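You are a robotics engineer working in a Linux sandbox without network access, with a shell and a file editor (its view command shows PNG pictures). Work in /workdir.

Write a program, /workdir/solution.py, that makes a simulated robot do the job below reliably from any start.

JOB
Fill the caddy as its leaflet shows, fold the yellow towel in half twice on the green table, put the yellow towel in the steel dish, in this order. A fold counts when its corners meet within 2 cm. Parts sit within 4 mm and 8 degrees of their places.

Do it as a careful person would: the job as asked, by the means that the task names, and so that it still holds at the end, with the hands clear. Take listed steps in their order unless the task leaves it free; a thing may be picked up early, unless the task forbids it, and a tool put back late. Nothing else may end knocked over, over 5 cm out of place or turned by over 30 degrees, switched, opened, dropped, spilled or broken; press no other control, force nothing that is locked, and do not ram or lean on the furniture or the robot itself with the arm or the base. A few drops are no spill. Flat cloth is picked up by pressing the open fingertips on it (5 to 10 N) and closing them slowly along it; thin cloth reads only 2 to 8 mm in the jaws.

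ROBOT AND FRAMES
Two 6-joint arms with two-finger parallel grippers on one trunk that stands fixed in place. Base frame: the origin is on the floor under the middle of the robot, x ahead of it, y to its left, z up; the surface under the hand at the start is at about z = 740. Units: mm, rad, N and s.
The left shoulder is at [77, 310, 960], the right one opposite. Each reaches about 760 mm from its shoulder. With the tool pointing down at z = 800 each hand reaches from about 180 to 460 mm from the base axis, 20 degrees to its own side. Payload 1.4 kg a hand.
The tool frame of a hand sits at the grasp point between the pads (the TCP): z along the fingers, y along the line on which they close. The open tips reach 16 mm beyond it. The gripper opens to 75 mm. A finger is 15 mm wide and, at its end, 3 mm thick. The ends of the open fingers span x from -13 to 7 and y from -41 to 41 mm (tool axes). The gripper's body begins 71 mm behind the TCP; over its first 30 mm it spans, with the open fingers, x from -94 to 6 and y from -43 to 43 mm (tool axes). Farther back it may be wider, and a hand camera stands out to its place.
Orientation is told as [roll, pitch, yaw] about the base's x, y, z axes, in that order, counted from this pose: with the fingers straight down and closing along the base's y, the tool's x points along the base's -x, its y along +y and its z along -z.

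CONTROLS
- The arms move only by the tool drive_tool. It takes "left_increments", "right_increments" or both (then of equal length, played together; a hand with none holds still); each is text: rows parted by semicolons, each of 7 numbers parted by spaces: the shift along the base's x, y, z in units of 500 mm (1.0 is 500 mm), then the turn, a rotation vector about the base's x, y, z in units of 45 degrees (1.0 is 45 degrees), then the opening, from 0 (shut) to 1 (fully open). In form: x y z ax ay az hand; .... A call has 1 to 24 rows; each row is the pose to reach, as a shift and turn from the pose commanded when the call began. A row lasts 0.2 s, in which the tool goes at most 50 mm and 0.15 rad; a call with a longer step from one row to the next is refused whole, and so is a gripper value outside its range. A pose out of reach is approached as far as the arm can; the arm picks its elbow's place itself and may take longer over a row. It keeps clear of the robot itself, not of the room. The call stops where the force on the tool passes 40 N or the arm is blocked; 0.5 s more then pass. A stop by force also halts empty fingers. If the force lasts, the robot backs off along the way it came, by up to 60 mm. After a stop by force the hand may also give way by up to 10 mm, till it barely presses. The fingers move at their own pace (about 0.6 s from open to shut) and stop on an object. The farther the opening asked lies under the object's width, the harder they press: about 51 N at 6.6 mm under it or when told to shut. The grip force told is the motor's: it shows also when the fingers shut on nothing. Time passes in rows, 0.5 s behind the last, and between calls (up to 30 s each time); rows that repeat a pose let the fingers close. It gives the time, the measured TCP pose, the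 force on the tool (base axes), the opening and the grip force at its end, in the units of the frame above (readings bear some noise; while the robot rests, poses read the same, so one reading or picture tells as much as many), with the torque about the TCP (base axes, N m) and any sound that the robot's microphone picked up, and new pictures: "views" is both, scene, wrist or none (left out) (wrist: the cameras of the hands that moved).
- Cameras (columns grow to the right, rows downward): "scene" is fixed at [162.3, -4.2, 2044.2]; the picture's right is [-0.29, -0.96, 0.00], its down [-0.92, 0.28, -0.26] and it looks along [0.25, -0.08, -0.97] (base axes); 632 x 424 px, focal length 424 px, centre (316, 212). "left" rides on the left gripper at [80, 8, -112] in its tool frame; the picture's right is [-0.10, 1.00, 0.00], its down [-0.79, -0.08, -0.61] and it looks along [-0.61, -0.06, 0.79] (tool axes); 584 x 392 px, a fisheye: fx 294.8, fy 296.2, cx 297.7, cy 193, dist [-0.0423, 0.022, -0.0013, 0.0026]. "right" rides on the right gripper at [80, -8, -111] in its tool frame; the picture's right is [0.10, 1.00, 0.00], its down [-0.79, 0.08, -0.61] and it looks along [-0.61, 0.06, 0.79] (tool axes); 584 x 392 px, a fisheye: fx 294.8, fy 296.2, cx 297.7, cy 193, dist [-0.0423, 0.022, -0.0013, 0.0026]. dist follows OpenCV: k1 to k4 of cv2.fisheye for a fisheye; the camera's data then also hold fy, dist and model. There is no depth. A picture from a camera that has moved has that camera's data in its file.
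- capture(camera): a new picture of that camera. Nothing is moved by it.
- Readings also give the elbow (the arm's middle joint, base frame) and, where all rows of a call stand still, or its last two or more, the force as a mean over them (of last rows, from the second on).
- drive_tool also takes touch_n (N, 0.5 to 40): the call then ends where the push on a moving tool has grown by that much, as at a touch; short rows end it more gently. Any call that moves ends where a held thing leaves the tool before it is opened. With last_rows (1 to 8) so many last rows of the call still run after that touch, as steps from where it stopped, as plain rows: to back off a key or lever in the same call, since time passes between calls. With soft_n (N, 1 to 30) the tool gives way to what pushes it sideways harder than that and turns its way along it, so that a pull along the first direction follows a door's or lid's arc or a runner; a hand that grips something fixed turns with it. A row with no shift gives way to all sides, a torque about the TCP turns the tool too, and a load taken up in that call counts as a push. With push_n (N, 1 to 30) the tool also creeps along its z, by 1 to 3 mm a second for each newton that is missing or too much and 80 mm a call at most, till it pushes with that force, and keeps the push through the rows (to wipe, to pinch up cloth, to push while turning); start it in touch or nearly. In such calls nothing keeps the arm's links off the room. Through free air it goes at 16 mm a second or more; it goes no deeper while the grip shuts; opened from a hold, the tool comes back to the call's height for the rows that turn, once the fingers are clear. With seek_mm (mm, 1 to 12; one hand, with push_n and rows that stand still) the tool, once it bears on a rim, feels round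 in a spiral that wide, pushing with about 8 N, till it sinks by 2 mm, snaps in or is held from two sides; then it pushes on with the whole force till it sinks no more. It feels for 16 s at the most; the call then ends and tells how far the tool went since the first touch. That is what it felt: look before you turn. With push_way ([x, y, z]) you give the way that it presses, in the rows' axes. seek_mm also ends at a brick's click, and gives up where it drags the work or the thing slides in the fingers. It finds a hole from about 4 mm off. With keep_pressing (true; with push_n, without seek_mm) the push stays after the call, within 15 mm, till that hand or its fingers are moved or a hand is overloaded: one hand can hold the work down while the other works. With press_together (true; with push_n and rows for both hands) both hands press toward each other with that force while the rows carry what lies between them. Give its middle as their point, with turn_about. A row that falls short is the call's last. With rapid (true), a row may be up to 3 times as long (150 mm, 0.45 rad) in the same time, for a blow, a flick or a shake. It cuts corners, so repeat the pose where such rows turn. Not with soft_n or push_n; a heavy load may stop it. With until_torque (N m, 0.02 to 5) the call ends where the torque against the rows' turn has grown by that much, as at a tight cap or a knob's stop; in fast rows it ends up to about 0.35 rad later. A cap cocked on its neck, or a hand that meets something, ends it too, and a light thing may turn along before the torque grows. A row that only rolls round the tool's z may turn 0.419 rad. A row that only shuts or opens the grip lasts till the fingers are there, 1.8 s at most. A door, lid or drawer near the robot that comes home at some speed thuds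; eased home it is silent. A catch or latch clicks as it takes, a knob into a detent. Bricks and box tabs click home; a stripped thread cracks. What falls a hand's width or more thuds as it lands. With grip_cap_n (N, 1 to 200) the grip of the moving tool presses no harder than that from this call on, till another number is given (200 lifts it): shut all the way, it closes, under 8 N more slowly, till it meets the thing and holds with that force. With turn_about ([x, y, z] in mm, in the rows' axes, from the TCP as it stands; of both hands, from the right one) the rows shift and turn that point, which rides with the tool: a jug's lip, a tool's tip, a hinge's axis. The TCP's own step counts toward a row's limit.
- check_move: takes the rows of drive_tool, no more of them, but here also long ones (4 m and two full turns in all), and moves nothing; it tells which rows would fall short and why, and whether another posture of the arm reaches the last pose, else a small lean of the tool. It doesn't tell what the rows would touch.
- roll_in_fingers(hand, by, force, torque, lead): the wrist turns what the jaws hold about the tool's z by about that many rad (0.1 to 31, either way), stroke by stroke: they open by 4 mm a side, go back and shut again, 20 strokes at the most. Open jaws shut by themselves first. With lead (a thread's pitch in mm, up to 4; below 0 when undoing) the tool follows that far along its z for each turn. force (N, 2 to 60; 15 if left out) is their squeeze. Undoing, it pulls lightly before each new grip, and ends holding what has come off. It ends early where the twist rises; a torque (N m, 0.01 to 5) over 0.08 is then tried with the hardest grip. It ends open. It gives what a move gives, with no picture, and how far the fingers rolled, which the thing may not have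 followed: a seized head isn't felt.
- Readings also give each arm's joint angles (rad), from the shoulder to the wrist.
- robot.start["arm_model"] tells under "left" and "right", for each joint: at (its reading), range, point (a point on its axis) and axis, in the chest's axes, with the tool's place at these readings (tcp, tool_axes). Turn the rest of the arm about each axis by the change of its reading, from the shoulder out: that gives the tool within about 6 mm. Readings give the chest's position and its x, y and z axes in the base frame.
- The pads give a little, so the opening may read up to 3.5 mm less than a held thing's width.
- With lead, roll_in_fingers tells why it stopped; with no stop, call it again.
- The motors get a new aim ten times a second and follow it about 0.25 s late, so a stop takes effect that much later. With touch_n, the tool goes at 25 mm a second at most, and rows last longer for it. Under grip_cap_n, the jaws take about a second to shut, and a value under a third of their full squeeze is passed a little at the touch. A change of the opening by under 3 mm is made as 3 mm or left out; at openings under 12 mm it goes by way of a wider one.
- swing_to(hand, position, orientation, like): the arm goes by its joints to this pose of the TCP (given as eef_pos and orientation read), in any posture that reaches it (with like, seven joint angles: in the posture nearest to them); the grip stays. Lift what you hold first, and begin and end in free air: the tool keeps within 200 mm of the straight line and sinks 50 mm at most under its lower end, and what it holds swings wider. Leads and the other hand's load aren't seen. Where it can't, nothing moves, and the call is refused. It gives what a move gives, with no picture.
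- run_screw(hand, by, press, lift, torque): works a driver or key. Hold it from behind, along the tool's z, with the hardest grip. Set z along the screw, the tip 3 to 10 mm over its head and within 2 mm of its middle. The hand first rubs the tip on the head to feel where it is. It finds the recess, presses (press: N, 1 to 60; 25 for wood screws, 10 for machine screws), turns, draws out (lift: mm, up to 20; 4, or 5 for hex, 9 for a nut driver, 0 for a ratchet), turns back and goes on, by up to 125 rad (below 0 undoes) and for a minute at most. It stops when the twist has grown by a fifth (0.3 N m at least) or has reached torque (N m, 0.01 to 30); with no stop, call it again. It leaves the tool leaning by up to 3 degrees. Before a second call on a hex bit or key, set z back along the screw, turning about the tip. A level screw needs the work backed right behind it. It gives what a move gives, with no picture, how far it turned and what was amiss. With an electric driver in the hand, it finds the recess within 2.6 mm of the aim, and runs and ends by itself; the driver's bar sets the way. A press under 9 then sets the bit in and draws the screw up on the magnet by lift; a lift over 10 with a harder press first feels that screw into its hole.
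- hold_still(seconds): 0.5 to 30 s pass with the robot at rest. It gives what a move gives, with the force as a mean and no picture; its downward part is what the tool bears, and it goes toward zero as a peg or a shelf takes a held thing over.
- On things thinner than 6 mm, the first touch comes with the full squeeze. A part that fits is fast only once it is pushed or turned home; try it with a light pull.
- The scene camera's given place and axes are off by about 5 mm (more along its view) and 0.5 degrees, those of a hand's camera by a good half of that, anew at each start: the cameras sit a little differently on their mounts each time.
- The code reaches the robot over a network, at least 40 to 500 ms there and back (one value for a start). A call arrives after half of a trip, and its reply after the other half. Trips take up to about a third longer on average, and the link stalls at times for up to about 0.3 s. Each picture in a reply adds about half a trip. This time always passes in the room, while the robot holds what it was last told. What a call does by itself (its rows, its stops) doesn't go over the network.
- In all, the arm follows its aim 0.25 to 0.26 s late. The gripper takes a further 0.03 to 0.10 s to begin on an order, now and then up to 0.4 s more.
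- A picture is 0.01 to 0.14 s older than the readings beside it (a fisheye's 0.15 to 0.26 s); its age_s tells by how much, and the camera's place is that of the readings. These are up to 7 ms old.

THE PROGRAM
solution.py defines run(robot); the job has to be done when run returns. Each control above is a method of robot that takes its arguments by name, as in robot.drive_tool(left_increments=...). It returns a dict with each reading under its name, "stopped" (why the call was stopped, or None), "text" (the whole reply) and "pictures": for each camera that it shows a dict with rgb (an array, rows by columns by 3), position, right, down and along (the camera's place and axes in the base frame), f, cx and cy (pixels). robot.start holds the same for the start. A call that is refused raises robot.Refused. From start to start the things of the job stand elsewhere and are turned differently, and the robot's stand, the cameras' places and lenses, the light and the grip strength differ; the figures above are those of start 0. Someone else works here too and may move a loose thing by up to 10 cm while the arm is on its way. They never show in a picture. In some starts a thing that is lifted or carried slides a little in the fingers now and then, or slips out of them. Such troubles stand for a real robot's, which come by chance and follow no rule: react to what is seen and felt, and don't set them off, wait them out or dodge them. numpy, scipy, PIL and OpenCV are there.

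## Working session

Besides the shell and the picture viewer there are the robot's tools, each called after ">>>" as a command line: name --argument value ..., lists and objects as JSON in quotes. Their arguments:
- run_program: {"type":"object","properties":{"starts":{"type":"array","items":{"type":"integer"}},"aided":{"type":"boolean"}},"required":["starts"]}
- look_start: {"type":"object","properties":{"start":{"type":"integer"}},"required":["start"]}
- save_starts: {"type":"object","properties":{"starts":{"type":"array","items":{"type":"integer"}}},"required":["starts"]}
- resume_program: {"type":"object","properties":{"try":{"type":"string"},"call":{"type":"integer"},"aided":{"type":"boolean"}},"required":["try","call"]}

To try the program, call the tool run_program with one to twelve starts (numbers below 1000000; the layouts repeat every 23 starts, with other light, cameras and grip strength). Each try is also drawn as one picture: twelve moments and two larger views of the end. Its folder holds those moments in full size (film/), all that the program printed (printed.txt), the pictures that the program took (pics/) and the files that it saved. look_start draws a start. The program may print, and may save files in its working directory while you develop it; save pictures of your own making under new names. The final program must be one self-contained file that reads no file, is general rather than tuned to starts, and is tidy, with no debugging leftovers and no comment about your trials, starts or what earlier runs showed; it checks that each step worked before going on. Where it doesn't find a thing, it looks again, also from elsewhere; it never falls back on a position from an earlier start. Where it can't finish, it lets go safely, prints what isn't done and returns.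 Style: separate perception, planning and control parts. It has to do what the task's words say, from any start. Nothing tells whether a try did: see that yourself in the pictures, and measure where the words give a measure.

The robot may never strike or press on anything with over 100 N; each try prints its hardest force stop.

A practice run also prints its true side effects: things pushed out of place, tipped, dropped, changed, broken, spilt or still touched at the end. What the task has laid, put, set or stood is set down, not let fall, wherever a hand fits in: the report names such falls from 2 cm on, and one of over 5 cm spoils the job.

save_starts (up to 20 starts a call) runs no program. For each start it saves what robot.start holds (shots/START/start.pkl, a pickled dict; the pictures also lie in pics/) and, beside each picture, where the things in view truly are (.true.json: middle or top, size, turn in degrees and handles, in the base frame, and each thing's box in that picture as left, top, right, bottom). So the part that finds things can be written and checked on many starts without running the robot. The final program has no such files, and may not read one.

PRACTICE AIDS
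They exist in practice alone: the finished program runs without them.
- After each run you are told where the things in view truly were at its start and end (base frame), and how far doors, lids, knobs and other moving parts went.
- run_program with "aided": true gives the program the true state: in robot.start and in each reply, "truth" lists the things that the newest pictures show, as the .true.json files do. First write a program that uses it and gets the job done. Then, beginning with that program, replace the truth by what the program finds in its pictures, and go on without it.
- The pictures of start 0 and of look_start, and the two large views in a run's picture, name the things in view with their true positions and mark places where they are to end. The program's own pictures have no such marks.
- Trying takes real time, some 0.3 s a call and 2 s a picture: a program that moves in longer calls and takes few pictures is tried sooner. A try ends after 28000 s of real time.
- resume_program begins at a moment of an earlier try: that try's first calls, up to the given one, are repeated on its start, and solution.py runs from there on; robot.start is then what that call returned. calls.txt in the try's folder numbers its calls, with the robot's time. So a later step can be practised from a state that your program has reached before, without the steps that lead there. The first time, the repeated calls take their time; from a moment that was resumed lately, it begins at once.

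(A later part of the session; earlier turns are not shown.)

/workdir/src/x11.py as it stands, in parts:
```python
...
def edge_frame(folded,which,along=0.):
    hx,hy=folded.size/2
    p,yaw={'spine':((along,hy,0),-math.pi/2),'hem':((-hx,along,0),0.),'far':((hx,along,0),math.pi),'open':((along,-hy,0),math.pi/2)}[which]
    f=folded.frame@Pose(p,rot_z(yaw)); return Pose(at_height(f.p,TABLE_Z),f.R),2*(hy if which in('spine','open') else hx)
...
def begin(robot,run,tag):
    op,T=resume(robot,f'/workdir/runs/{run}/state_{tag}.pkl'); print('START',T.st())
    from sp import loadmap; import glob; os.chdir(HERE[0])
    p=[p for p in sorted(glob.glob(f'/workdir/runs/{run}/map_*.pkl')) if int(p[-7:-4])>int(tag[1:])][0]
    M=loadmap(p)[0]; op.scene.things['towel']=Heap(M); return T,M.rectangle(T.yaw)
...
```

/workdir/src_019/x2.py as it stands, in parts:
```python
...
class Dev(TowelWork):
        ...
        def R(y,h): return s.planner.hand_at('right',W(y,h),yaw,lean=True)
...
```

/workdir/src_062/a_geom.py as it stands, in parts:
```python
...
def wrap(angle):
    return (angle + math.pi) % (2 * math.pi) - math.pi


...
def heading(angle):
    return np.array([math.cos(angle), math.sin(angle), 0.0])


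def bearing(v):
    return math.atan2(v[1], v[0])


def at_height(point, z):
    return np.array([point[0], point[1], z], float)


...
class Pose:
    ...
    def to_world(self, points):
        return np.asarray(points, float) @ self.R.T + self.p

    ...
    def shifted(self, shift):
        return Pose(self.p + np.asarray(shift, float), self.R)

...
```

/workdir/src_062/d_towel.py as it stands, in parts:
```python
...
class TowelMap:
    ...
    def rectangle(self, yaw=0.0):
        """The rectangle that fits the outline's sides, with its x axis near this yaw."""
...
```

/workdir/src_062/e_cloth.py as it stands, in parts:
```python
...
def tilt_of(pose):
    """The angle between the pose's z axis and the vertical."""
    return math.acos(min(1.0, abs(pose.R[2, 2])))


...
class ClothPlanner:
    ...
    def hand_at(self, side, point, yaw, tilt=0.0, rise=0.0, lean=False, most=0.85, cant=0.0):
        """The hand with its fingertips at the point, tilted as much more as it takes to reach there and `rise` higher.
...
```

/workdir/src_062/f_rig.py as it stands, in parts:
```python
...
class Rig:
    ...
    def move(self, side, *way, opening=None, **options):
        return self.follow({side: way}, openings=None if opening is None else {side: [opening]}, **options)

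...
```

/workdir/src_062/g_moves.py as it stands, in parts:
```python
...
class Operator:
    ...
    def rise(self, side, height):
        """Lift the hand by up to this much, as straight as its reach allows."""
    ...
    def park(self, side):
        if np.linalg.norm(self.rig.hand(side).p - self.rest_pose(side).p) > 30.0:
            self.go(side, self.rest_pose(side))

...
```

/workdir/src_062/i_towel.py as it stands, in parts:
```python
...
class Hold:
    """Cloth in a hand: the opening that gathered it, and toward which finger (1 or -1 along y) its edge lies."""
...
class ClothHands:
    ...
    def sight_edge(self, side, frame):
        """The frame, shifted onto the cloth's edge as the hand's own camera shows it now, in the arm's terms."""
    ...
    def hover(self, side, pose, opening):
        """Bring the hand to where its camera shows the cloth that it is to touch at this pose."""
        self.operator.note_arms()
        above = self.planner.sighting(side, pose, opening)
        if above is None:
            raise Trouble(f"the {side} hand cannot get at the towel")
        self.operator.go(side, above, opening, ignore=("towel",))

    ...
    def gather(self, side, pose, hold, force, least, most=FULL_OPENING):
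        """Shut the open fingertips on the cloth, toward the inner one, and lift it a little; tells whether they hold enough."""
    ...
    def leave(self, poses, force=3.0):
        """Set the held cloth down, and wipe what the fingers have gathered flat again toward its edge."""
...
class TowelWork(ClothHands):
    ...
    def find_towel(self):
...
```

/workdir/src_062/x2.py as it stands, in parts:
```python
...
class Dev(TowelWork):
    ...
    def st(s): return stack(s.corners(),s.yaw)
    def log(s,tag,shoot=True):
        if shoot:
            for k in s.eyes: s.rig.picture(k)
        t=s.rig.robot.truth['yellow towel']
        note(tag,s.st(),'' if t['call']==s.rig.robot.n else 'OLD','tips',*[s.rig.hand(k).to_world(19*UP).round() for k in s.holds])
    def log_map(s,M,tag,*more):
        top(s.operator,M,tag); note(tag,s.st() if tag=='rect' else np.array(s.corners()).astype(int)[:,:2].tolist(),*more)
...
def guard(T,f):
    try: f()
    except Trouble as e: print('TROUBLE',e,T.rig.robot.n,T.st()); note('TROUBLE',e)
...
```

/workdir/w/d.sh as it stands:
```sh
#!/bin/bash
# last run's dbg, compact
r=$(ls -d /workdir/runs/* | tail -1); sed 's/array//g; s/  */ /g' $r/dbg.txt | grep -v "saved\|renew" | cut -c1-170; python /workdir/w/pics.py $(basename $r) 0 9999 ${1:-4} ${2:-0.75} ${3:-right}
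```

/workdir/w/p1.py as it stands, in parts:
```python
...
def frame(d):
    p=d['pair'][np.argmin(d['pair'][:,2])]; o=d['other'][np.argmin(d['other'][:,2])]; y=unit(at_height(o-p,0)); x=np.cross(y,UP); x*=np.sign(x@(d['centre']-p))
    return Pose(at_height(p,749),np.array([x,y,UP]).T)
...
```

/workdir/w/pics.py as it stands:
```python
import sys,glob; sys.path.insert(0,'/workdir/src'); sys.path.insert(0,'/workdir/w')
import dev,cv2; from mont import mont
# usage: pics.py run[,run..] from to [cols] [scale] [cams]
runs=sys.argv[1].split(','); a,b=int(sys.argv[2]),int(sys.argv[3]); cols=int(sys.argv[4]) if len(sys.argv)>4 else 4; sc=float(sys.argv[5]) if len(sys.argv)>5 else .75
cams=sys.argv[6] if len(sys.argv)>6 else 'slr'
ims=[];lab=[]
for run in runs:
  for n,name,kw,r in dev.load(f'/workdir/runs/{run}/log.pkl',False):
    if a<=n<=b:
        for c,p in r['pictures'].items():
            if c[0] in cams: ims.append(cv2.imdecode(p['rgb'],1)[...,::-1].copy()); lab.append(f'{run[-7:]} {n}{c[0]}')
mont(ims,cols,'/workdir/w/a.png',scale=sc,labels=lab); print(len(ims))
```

```bash
cd /workdir; cat > src/x13.py <<'E'
"""dev-only: stow experiments, flat slides"""
from x11 import *
def slide(T,folded,opening=52.,out=8.,force=10.,toe=.2,low=22.,high=52.,over=12.,pull=15.,cant=.2):
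    rig,C=T.rig,T.planner; T.operator.park('left'); shares=np.linspace(0,1,9)[1:]
    edge,length=edge_frame(folded,'spine'); depth=opening-out   # x inward
    yaw0=bearing(edge.R[:,0])+math.pi/2+toe
    first=C.hand_at('right',edge.to_world((depth-opening/2,0,6.)),yaw0,cant=-cant,most=.6)
    T.hover('right',first,opening); shift=T.sight_edge('right',edge).p-edge.p; edge=edge.shifted(shift); first=first.shifted(shift)
    hold=Hold(opening,-np.sign(first.R[:,1]@edge.R[:,0])); T.gather('right',first,hold,force,1.); T.log('pinched')
    G=at_height(rig.hand('right').to_world(19*UP),TABLE_Z); arm=length-depth; lead=bearing(-edge.R[:,0])
    dish=T.scene.things['dish'].pose; final=wrap(2*bearing(dish.R[:,0]))/2-math.pi/2
    def hand(p,z,heading_,twist=0.):
        for less in np.arange(0,.9,.05):
            P=C.hand_at('right',at_height(p,TABLE_Z+z),heading_-math.pi/2+toe+less,most=.6,cant=-cant) 
            if P: return P
    tail=G-arm*heading(lead); way=[]
    for h in np.linspace(lead,final,13)[1:]:
        tail=tail+pull*abs(lead-final)/12*heading(h); way.append(hand(tail+arm*heading(h),low,h))
    print([P and (P.p.round().tolist(),round(bearing(-P.R[:,0]),2),round(tilt_of(P),2)) for P in way[2::3]])
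    rig.move('right',*way[:6],step=16.); T.yaw=-math.pi/2; T.log('half')
    rig.move('right',*way[6:],step=16.); T.yaw=math.pi; T.log('turned')
    rim=dish.p-DISH_HALF[1]*heading(final); end=dish.p+(length/2-depth+over)*heading(final)
    rig.move('right',hand(rim-60*heading(final),high-10,final),hand(rim-10*heading(final),high,final),step=16.); T.log('rim')
    rig.move('right',hand(rim+80*heading(final),high,final),step=14.); T.log('on')
    last=hand(end,high-25,final)
    rig.move('right',hand(rim+arm*heading(final),high-8,final),last,step=12.); T.log('in')
    T.film=True; T.leave({'right':hand(end,4+8,final)},3.); T.operator.rise('right',70.); T.log('out'); print('END',T.st())
    T.stowed=True; T.scene.things['towel'].middle=T.scene.things['dish'].pose.p; M=T.find_towel(); f=M.rectangle(); T.log_map(M,'rect',f.frame.p,f.size,f.stray)
E
cat > solution.py <<'E'
import sys; sys.path.insert(0,'/workdir/src')
from x13 import *
def run(robot):
    T,f=begin(robot,'062_start67','r334')
    guard(T,lambda: slide(T,f))
E
```

```text
(no output)
```

>>> resume_program --try "062_start67" --call 334 --aided true

```text
start 67: the program ran to its end; ended at 617 s after 46 calls; force stops 0; side effects: none; picture: runs/068_start67/film.png
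truly, at the start (base frame, mm): wooden caddy middle [292.0, 138.0, 752.0], turned -81.0 degrees; lather bowl middle [388.0, 316.0, 761.0], turned 86.0 degrees; lather brush middle [448.0, 121.0, 785.0], turned 49.0 degrees; wax stick middle [407.0, 28.0, 768.0], turned 94.0 degrees; aftershave flask middle [590.0, 125.0, 785.0], turned 165.0 degrees; talc shaker middle [536.0, 60.0, 777.0], turned -19.0 degrees; beard oil middle [608.0, 265.0, 772.0], turned -174.0 degrees; soap cake middle [510.0, 186.0, 753.0], turned -7.0 degrees; bowl lid middle [531.0, 268.0, 753.0], turned -59.0 degrees; yellow towel middle [463.0, -144.0, 759.0], its own corners [[495.0, -80.0, 743.0], [361.0, -169.0, 752.0], [439.0, -304.0, 743.0], [578.0, -139.0, 745.0]], 33% lying open; green table top [560.0, -150.0, 740.0], turned -90.0 degrees; steel dish top [395.0, -535.0, 744.0], turned -90.0 degrees; steel dish middle [395.0, -535.0, 755.0], turned -90.0 degrees
truly, at the end (base frame, mm): wooden caddy middle [299.0, 266.0, 752.0], turned -91.0 degrees; lather bowl middle [288.0, 332.0, 768.0], turned 42.0 degrees; lather brush middle [319.0, 269.0, 792.0], turned 16.0 degrees; wax stick middle [270.0, 270.0, 775.0], turned 106.0 degrees; aftershave flask middle [316.0, 223.0, 792.0], turned 139.0 degrees; talc shaker middle [281.0, 180.0, 784.0], turned -50.0 degrees; beard oil middle [264.0, 226.0, 779.0], turned 103.0 degrees; bowl lid middle [288.0, 332.0, 796.0], turned -91.0 degrees; yellow towel middle [414.0, -548.0, 756.0], its own corners [[517.0, -531.0, 772.0], [526.0, -509.0, 758.0], [521.0, -508.0, 752.0], [527.0, -512.0, 747.0]], 26% lying open; green table top [560.0, -150.0, 740.0], turned -90.0 degrees; steel dish top [396.0, -569.0, 744.0], turned -85.0 degrees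; steel dish middle [396.0, -569.0, 755.0], turned -85.0 degrees; label feeder middle [441.0, 830.0, 777.0], turned -90.0 degrees
START four 3210[296,-189,744] [6,-4,3] [2,-4,9] [8,10,24] max 15
[([468.0, -111.0, 781.0], -0.62, 0.2), ([509.0, -186.0, 781.0], -1.41, 0.2), ([479.0, -277.0, 781.0], -2.28, 0.63), ([406.0, -315.0, 782.0], -2.37, 0.49)]
END four 3210[527,-512,747] [6,-4,5] [1,-3,11] [10,19,25] max 24
```

```bash
cd /workdir; w/d.sh 4 0.75 right
```

```text
338 edge right [-0.3 -8.1 0. ]
344 pinch right 52.0 10.0 tilt 11.4 width 8.0
346 pinched four 3210[297,-183,744] [5,-5,3] [0,-5,9] [7,12,23] max 18 tips [387. -90. 761.]
349 half four 3210[405,-90,744] [7,-5,4] [1,-4,9] [5,13,23] max 18 tips [ 501. -185. 761.]
352 turned four 3210[493,-176,743] [8,-3,5] [-1,-2,9] [-2,17,27] max 22 tips [ 414. -303. 766.]
355 rim four 3210[506,-333,743] [5,-8,5] [-2,-3,8] [6,14,25] max 22 tips [ 384. -411. 794.]
358 on four 3210[498,-404,744] [7,-3,4] [1,2,11] [0,13,39] max 17 tips [ 386. -503. 797.]
361 in four 3210[524,-511,747] [5,-4,5] [0,-2,11] [10,18,25] max 23 tips [ 384. -577. 774.]
367 pressed four 3210[525,-513,747] [5,-5,5] [1,-3,11] [9,19,24] max 24 tips
370 opened four 3210[527,-512,747] [5,-5,5] [0,-3,11] [9,19,24] max 24 tips
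374 out four 3210[527,-512,747] [6,-4,5] [1,-3,11] [10,19,25] max 24 tips
380 rect four 3210[527,-512,747] [6,-4,5] [1,-3,11] [10,19,25] max 24 [ 405.7 -546.2 750. ] [202.2 146.9] 22.07
13
```

View /workdir/w/a.png

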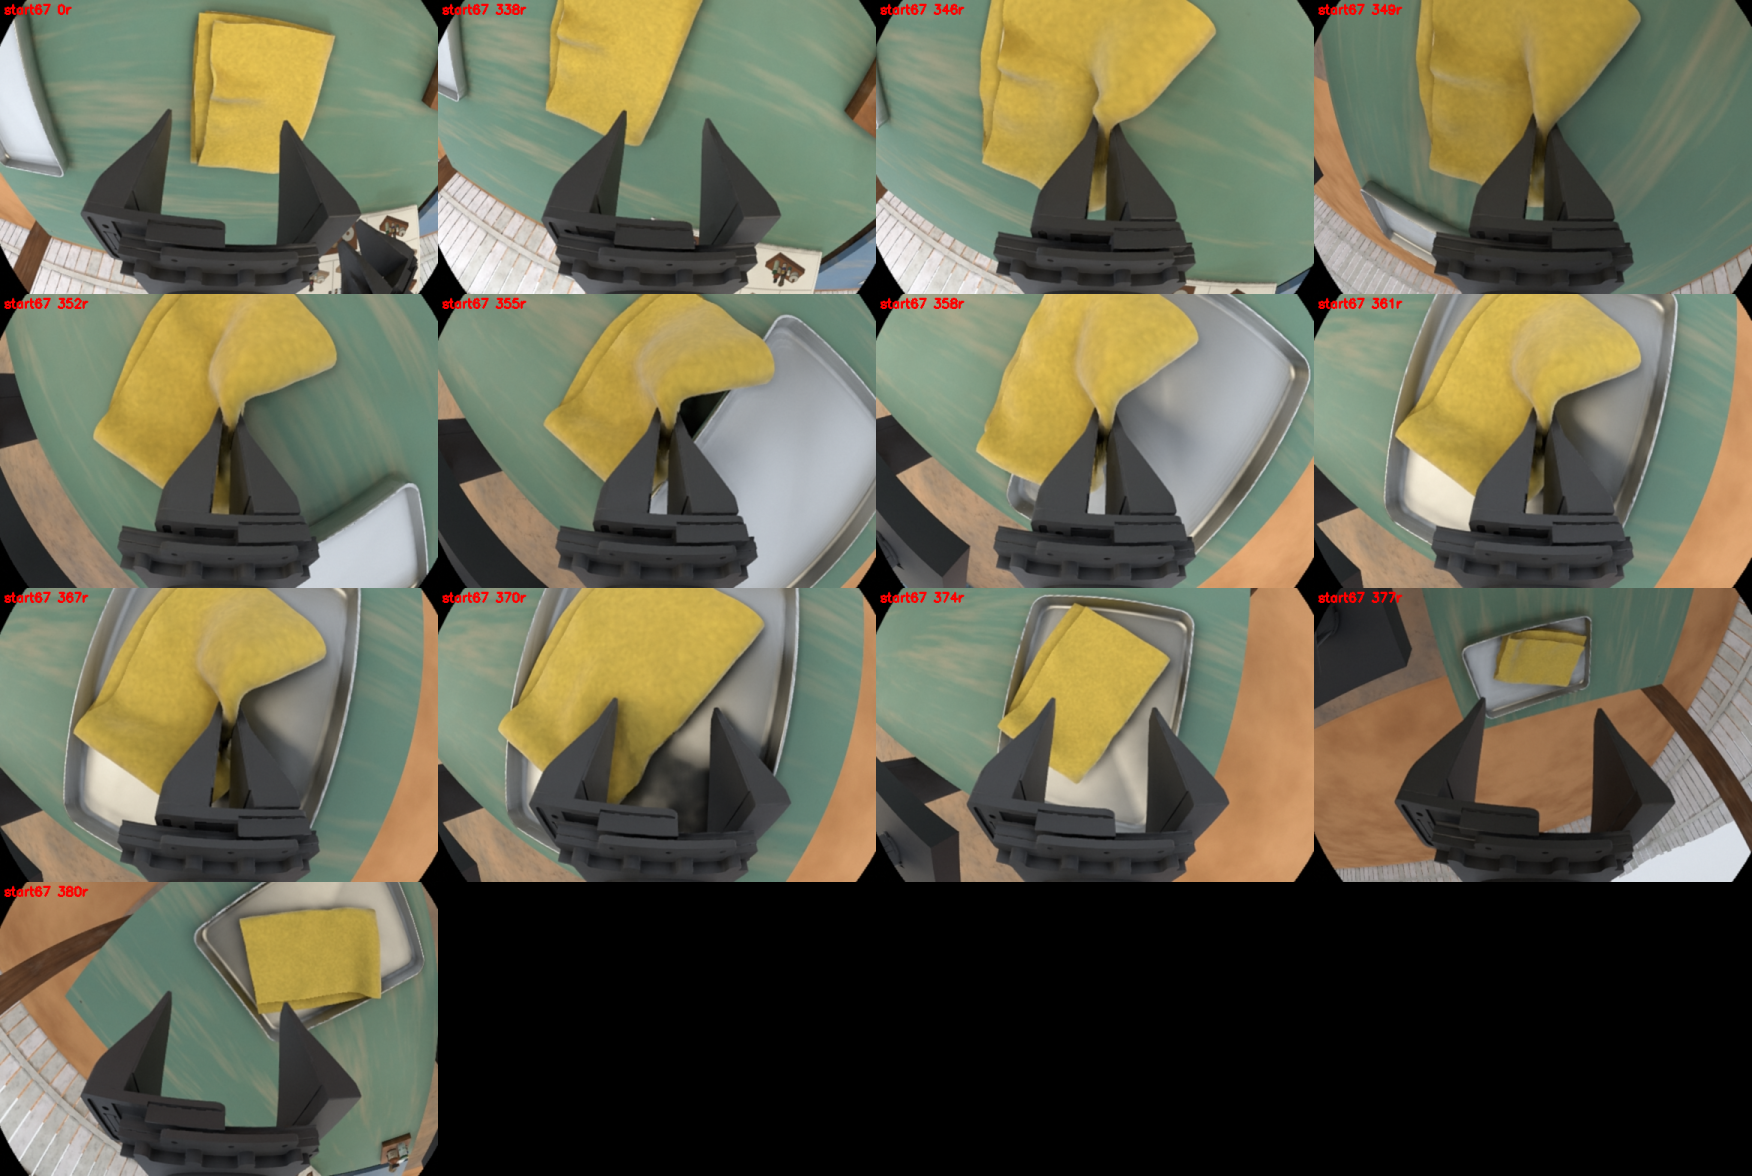

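```bash
cd /workdir; sed -n 286,404p src/e_cloth.py; sed -n '/^class Rectangle/,/^class /p' src/d_towel.py; grep -n "def rectangle" -A32 src/d_towel.py; grep -n "def edge_near" -A22 src/d_towel.py; grep -n "def layer_ends" -A45 src/d_towel.py
```

```text
        """The best drag of the corner along the path, or None. A pinch across `hem` leaves the cloth flatter."""
        drags = [self.drag_by(Pinch(side, corner, across, grasps_for(corner), sense), path, inwards)
                 for side, across, sense in itertools.product(sides, ("ahead", "behind"), (1.0, -1.0))]
        return min(filter(None, drags), key=lambda drag: drag.cost + 0.7 * (drag.pinch.hem != hem), default=None)

    def stretch(self, towel, corner, turns):
        """The best drag that draws the corner out of the heap, so that its short hem straightens; or None.

        The pull is turned by one of these angles from the way straight out, away from the side on which that hem lies.
        """
        hem, sign = ("ahead", -1.0) if towel.straight_run(corner, -1.0) > TOWEL_WIDTH + 20.0 else ("behind", 1.0)
        away = unit(corner.point - towel.middle)
        anchor = corner.point - 160.0 * (rot_z(0.7 * sign) @ away)
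        choices = []
        for turn, length in itertools.product(turns, (150.0, 175.0, 200.0, 220.0, 240.0)):
            end = corner.point + length * (rot_z(sign * turn) @ away)
            span, back = np.linalg.norm(end - anchor), unit(anchor - end)
            room = self.room(np.linspace(end, end + min(span, TOWEL_WIDTH) * back, 12)).min()
            reach = min(np.linalg.norm((end - kinematics.base)[:2]) for kinematics in self.space.kinematics.values())
            merit = min(span, 365.0) + 1.5 * min(room, 45.0) - 25.0 * abs(turn - 1.25) - 0.4 * max(reach - 580.0, 0.0)
            if room > 5.0 and reach < 670.0 and span > 325.0:
                choices.append((merit - 0.02 * length, end, rot_z(-sign * math.pi / 4) @ back))
        for side, (_, end, inward) in itertools.product(SIDES[::-1], sorted(choices, key=lambda choice: -choice[0])[:10]):
            path = polyline([corner.point, end], 60.0)
            drag = self.drag([side], corner, hem, path, [inward] * len(path))
            if drag is not None:
                return drag
        return None

    def haul(self, towel):
        """The haul that brings the heap before the robot; or None."""
        goal = self.front() + (20.0, -20.0, 0.0)
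        for side in SIDES[::-1] if np.linalg.norm(goal - towel.middle) > 40.0 else ():
            yaw = self.space.kinematics[side].azimuth(towel.middle)
            first = self.hand_at(side, towel.middle + 4.0 * UP, yaw, rise=70.0)
            last = first and self.hand_at(side, goal + 4.0 * UP, yaw, tilt_of(first), 70.0)
            if self.free(side, first, FULL_OPENING) and self.free(side, last, FULL_OPENING):
                return Haul(side, first, last)
        return None

    def align(self, towel, hem):
        """The drag that should leave the hem before the robot, slanting so that its trailing corner can be tugged; or None."""
        front, gaps, choices = self.front(), Heap(towel).gaps, []
        vias = Grid((280.0, front[1] - 360.0), (640.0, front[1] + 280.0), 70.0).points(CLOTH_Z).reshape(-1, 3)
        for end, ahead, out, via in itertools.product(hem.flat, (60.0, 120.0), (130.0, 190.0), [None, *vias[self.room(vias) > 50.0]]):
            corner, goal = getattr(hem, end), front + (ahead, OUTWARD[end] * out, 0.0)
            path = polyline([corner.point, goal] if via is None else [corner.point, via, goal], 50.0)
            bulk = trail(path, towel.middle)
            spans = np.linalg.norm(bulk - path, axis=1)
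            back = rot_z(-OUTWARD[end] * TRAIL_ANGLE) @ unit(bulk[-1] - goal)
            askew, partner = wrap(bearing(OUTWARD[end] * back) + 1.35 + 0.55 * OUTWARD[end]), goal + TOWEL_WIDTH * back
            cost = 100.0 * abs(askew) + 1.5 * max(150.0 - spans.min(), 0.0) + TRAIL - spans[-1] + 1.5 * len(path)
            cost += max(120.0 - self.room(bulk[1:]).min(initial=120.0), 0.0) + 0.7 * max(front[0] - partner[0], 0.0)
            cost += 0.2 * max(path[:, 0].max() - 520.0, 0.0) + 3.0 * max(40.0 - self.room(path).min(), 0.0)
            cost += 0.15 * np.sum(np.maximum(30.0 - towel.grid.lookup(gaps, path[1:4], 30.0), 0.0))
            over_cloth = towel.grid.lookup(gaps, path - (bulk - towel.middle), 30.0).min() < -45.0
            if np.linalg.norm(bulk[-1] - towel.middle) > 25.0 and spans.min() > 70.0 and not over_cloth:
                choices.append((cost, corner, INWARD_HEM[end], path, bulk - path))
        return first_found(self.drag(SIDES, *choice[1:]) for choice in sorted(choices, key=lambda choice: choice[0])[:15])

    def tugs(self, towel, hem, side):
        """Pulls on the hem's corner at this side, as (cost, path, the bulk's path, the other corner thereafter).

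        A corner that trails over the table comes to lie flat, so a bunched one has to be drawn along some way.
        """
        corner, mate, sign = getattr(hem, side), getattr(hem, other(side)), OUTWARD[side]
        out, flat = unit(corner.point - mate.point), other(side) in hem.flat and mate.flaw < 1.0
        beside = sign * wrap(bearing(towel.middle - corner.point) - bearing(-out))
        pulls = list(itertools.product(np.arange(0.0, 1.66, 0.15), np.arange(80.0, 381.0, 30.0)))
        for turn, length in [(0.0, max(TOWEL_WIDTH - hem.span, 5.0))] * flat + pulls:
            path = polyline([corner.point, corner.point + length * (rot_z(-sign * turn) @ out)], 50.0)
            bulk = trail(path, towel.middle)
            angle = beside + (TRAIL_ANGLE - beside) * min(length / 250.0, 1.0)
            back = -out if length < 70.0 else rot_z(-sign * angle) @ unit(bulk[-1] - path[-1])
            point = path[-1] + (TOWEL_WIDTH - 12.0) * back
            travel, askew = np.linalg.norm(point - mate.point), wrap(bearing(sign * back) + 1.25)
            cost = 0.1 * length + 40.0 * abs(askew) + 40.0 * corner.flaw
            cost += 0.0 if flat else max(160.0 - travel, 0.0) + 50.0 * abs(turn - 0.85)
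            cost += 0.5 * max(90.0 - self.room(bulk).min(), 0.0) + 0.3 * max(40.0 - self.room(path).min(), 0.0)
            cost += max(90.0 - self.room(point[None])[0], 0.0) + max(300.0 - point[0], 0.0)
            cost += 0.4 * max(np.linalg.norm((point - self.space.kinematics[other(side)].base)[:2]) - 480.0, 0.0)
            if abs(askew) < 0.8 and self.room(path, "dish").min() > 30.0 and (flat or travel > 90.0 and turn > 0.5):
                square = [-back, rot_z(sign * math.pi / 2) @ back][::int(-sign)]
                yield cost, path, bulk - path, Corner(point, *square, 0.0)

    def tug(self, towel, hem):
        """The drag by which one hand, holding on, brings the hem's other corner flat to the other hand; or None."""
        sides = [side for side in hem.flat if self.pinch_hand(hem_pinch(side, getattr(hem, side)))]
        choices = sorted(((*tug, side) for side in sides for tug in self.tugs(towel, hem, side)), key=lambda tug: tug[0])
        for cost, path, inwards, partner, side in choices[:25]:
            second = self.pinch_hand(hem_pinch(other(side), partner)) if cost < 200.0 else None
            drag = second and self.drag_by(hem_pinch(side, getattr(hem, side)), path, inwards, False)
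            if drag and self.apart({side: drag.way[-1], other(side): second}, 48.0):
                return Drag(drag.pinch, drag.way, cost, partner.point)
        return None

    def pair(self, corners, most_askew):
        """The best way for the hands to take these two corners at once; or None."""
        right, left = sorted(corners, key=lambda corner: corner.point[1])
        ends, line = {"left": left, "right": right}, left.point - right.point
        if np.linalg.norm(line) < 130.0 or abs(bearing(line) - math.pi / 2) > most_askew:
            return None
        inset, options = max(20.0, (TOWEL_WIDTH - np.linalg.norm(line)) / 2), {side: [] for side in SIDES}
        for side, hem, sense in itertools.product(SIDES, ("ahead", "behind"), (1.0, -1.0)):
            pinch = Pinch(side, ends[side], hem, grasps_for(ends[side]), sense)
            pose, turn = self.pinch_hand(pinch), OUTWARD[side] * wrap(pinch.yaw - bearing(line) + math.pi / 2)
            if pose is not None:
                kept = np.clip(turn, -0.8, 0.6)
                stance = Stance(inset, OUTWARD[side] * (math.pi / 2 + kept))
                options[side].append((tilt_of(pose) + 0.4 * abs(turn - kept), pose, pinch, stance))
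        for both in sorted(itertools.product(*options.values()), key=lambda both: both[0][0] + both[1][0]):
            poses, pinches, stances = (dict(zip(SIDES, part)) for part in list(zip(*both))[1:])
            if self.apart(poses, 56.0):
                return Pair(pinches, stances)
        return None

    def spreading_moves(self, towel, left_at, afresh):
        """Moves that bring a short hem nearer to being held at both ends, the most promising first; or None for each.

class Rectangle:
    """The folded towel's frame and size, and how far its outline strays from that."""

    def __init__(self, frame, size, strays=0.0):
        self.frame, self.size, self.stray = frame, size, float(np.quantile(strays, 0.95))

    def corner_frame(self, x, y):
        """The frame at a corner (x and y are 1 or -1) whose axes run inward along the sides."""
        return self.frame @ Pose((x * self.size[0] / 2, y * self.size[1] / 2, 0.0), np.diag([-x, -y, 1.0]))

    def corner(self, x, y, under=0):
        frame = self.corner_frame(x, y)
        return Corner(frame.p, *frame.R.T[:2][::int(x * y)], under=under)

    def corners(self):
        return [self.corner(x, y) for x, y in ((-1, 1), (-1, -1), (1, -1), (1, 1))]

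    def fits(self, size, slack=0.0):
        """Whether the outline is that of a towel folded to this size."""
        return self.stray < 14.0 + slack and np.abs(self.size - size).max() < 16.0 + slack


def layer_ends(view, corner, z, uppermost, near=15.0, start=65.0):
    """Where the uppermost layer, or else the cloth as a whole, ends at this corner frame; None if that is not seen.

    Lines are followed outward from within the cloth: a layer's edge shows as a sudden fall in brightness.
    """
    run, depths = np.arange(start, -30.0, -0.5), np.array([near, near, 0.0])
    for axis, spread in ((0, 30.0), (1, 30.0), (0, 14.0), (1, 14.0)):
        lines = depths[1 - axis] + np.linspace(4.0, 4.0 + spread, 12)
        rgb = view.colours(at_height(corner.p, z) + lines[:, None, None] * corner.R[:, 1 - axis]
                           + run[:, None] * corner.R[:, axis])
        shade = ndimage.gaussian_filter(np.log(rgb[..., 0] + rgb[..., 1] + 10.0), 0.7)
        ends = (rgb[..., 0] < 1.35 * rgb[..., 2])[:, 3:-2] | uppermost & (shade[:, :-5] - shade[:, 5:] > 0.13)
        if ends.any(axis=1).mean() < 0.7:
            return None
        depths[axis] = np.median(run[ends.argmax(axis=1)][ends.any(axis=1)]) - (2.0 if uppermost else 1.0)
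    return depths


class Heap(Thing):
205:    def rectangle(self, yaw=0.0):
206-        """The rectangle that fits the outline's sides, with its x axis near this yaw."""
207-        turn = math.radians(cv2.minAreaRect(self.outline[:, :2].astype(np.float32))[2])
208-        frame = Pose(self.middle, rot_z(yaw + wrap(4 * (turn - yaw)) / 4))
209-        for _ in range(2):
210-            local = frame.to_local(self.outline)[:, :2]
211-            scaled = (local - (local.max(axis=0) + local.min(axis=0)) / 2) / np.ptp(local, axis=0)
212-            sides = [(sign * scaled[:, axis] > 0.25) & (np.abs(scaled[:, 1 - axis]) < 0.4)
213-                     for axis in (0, 1) for sign in (-1, 1)]
214-            slopes = [np.polyfit(local[side, 1 - k // 2], local[side, k // 2], 1)[0] for k, side in enumerate(sides)]
215-            low, high = np.reshape([np.median(local[side, k // 2]) for k, side in enumerate(sides)], (2, 2)).T
216-            frame = frame @ Pose((*(low + high) / 2, 0.0), rot_z(np.mean(slopes * np.array([-1, -1, 1, 1]))))
217-        return Rectangle(frame, high - low, np.abs(np.max(np.abs(frame.to_local(self.outline)[:, :2]) - (high - low) / 2, axis=1)))
218-
219-
220-class Rectangle:
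221-    """The folded towel's frame and size, and how far its outline strays from that."""
222-
223-    def __init__(self, frame, size, strays=0.0):
224-        self.frame, self.size, self.stray = frame, size, float(np.quantile(strays, 0.95))
225-
226-    def corner_frame(self, x, y):
227-        """The frame at a corner (x and y are 1 or -1) whose axes run inward along the sides."""
228-        return self.frame @ Pose((x * self.size[0] / 2, y * self.size[1] / 2, 0.0), np.diag([-x, -y, 1.0]))
229-
230-    def corner(self, x, y, under=0):
231-        frame = self.corner_frame(x, y)
232-        return Corner(frame.p, *frame.R.T[:2][::int(x * y)], under=under)
233-
234-    def corners(self):
235-        return [self.corner(x, y) for x, y in ((-1, 1), (-1, -1), (1, -1), (1, 1))]
236-
237-    def fits(self, size, slack=0.0):
159:    def edge_near(self, frame, reach=30.0):
160-        """The frame, shifted along its x onto the outline; or None."""
161-        seen = self.outline[self.grid.lookup(ndimage.minimum_filter(self.quality, 5), self.outline) > 0.05]
162-        x, y, _ = frame.to_local(seen).T
163-        near = x[(np.abs(y) < 15.0) & (np.abs(x) < reach)]
164-        return frame.shifted(np.median(near) * frame.R[:, 0]) if len(near) > 4 else None
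165-
166-    def hem_end(self, held, hem):
167-        """The corner whose hem, "ahead" or "behind", runs straight to a hand that holds its other end; or None."""
168-        for corner in self.corners():
169-            toward = at_height(held - corner.point, 0.0)
170-            if corner.flaw < 3.5 and 185.0 < np.linalg.norm(toward) < TOWEL_WIDTH + 8.0 and getattr(corner, hem) @ unit(toward) > 0.85:
171-                return corner
172-        return None
173-
174-    def straight_run(self, corner, sign):
175-        """How far the outline runs on from the corner, ahead (1) or behind (-1), without a bend."""
176-        points = self.stretch(corner.index, 0.0, sign * 420.0)
177-        chords = line_of_sight(points[0], points[10:])[0]
178-        turned = np.sum(chords[:-12] * line_of_sight(points[10:-12], points[22:])[0], axis=1) < 0.87
179-        return self.STEP * (14 + np.argmax([*turned, True]))
180-
181-    def hems(self, left_at=None):
242:def layer_ends(view, corner, z, uppermost, near=15.0, start=65.0):
243-    """Where the uppermost layer, or else the cloth as a whole, ends at this corner frame; None if that is not seen.
244-
245-    Lines are followed outward from within the cloth: a layer's edge shows as a sudden fall in brightness.
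246-    """
247-    run, depths = np.arange(start, -30.0, -0.5), np.array([near, near, 0.0])
248-    for axis, spread in ((0, 30.0), (1, 30.0), (0, 14.0), (1, 14.0)):
249-        lines = depths[1 - axis] + np.linspace(4.0, 4.0 + spread, 12)
250-        rgb = view.colours(at_height(corner.p, z) + lines[:, None, None] * corner.R[:, 1 - axis]
251-                           + run[:, None] * corner.R[:, axis])
252-        shade = ndimage.gaussian_filter(np.log(rgb[..., 0] + rgb[..., 1] + 10.0), 0.7)
253-        ends = (rgb[..., 0] < 1.35 * rgb[..., 2])[:, 3:-2] | uppermost & (shade[:, :-5] - shade[:, 5:] > 0.13)
254-        if ends.any(axis=1).mean() < 0.7:
255-            return None
256-        depths[axis] = np.median(run[ends.argmax(axis=1)][ends.any(axis=1)]) - (2.0 if uppermost else 1.0)
257-    return depths
258-
259-
260-class Heap(Thing):
261-    """The towel as something to keep clear of: a mound over its outline."""
262-
263-    def __init__(self, towel):
264-        self.grid, self.middle = towel.grid, towel.middle
265-        self.gaps = towel.grid.cell * (ndimage.distance_transform_edt(~towel.mask)
266-                                       - ndimage.distance_transform_edt(towel.mask))
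267-
268-    def distance(self, points):
269-        gaps, heights = self.grid.lookup(self.gaps, points, 200.0), np.asarray(points)[..., 2] - TABLE_Z
270-        return np.maximum(np.maximum(gaps + 8.0, heights - 55.0), 0.7 * (gaps + heights))
271-
272-    def hides(self, eye, points):
273-        rays = line_of_sight(eye, points)[0]
274-        return np.any([self.distance(points - back * rays) < -3.0 for back in (10.0, 25.0, 40.0)], axis=0)
```

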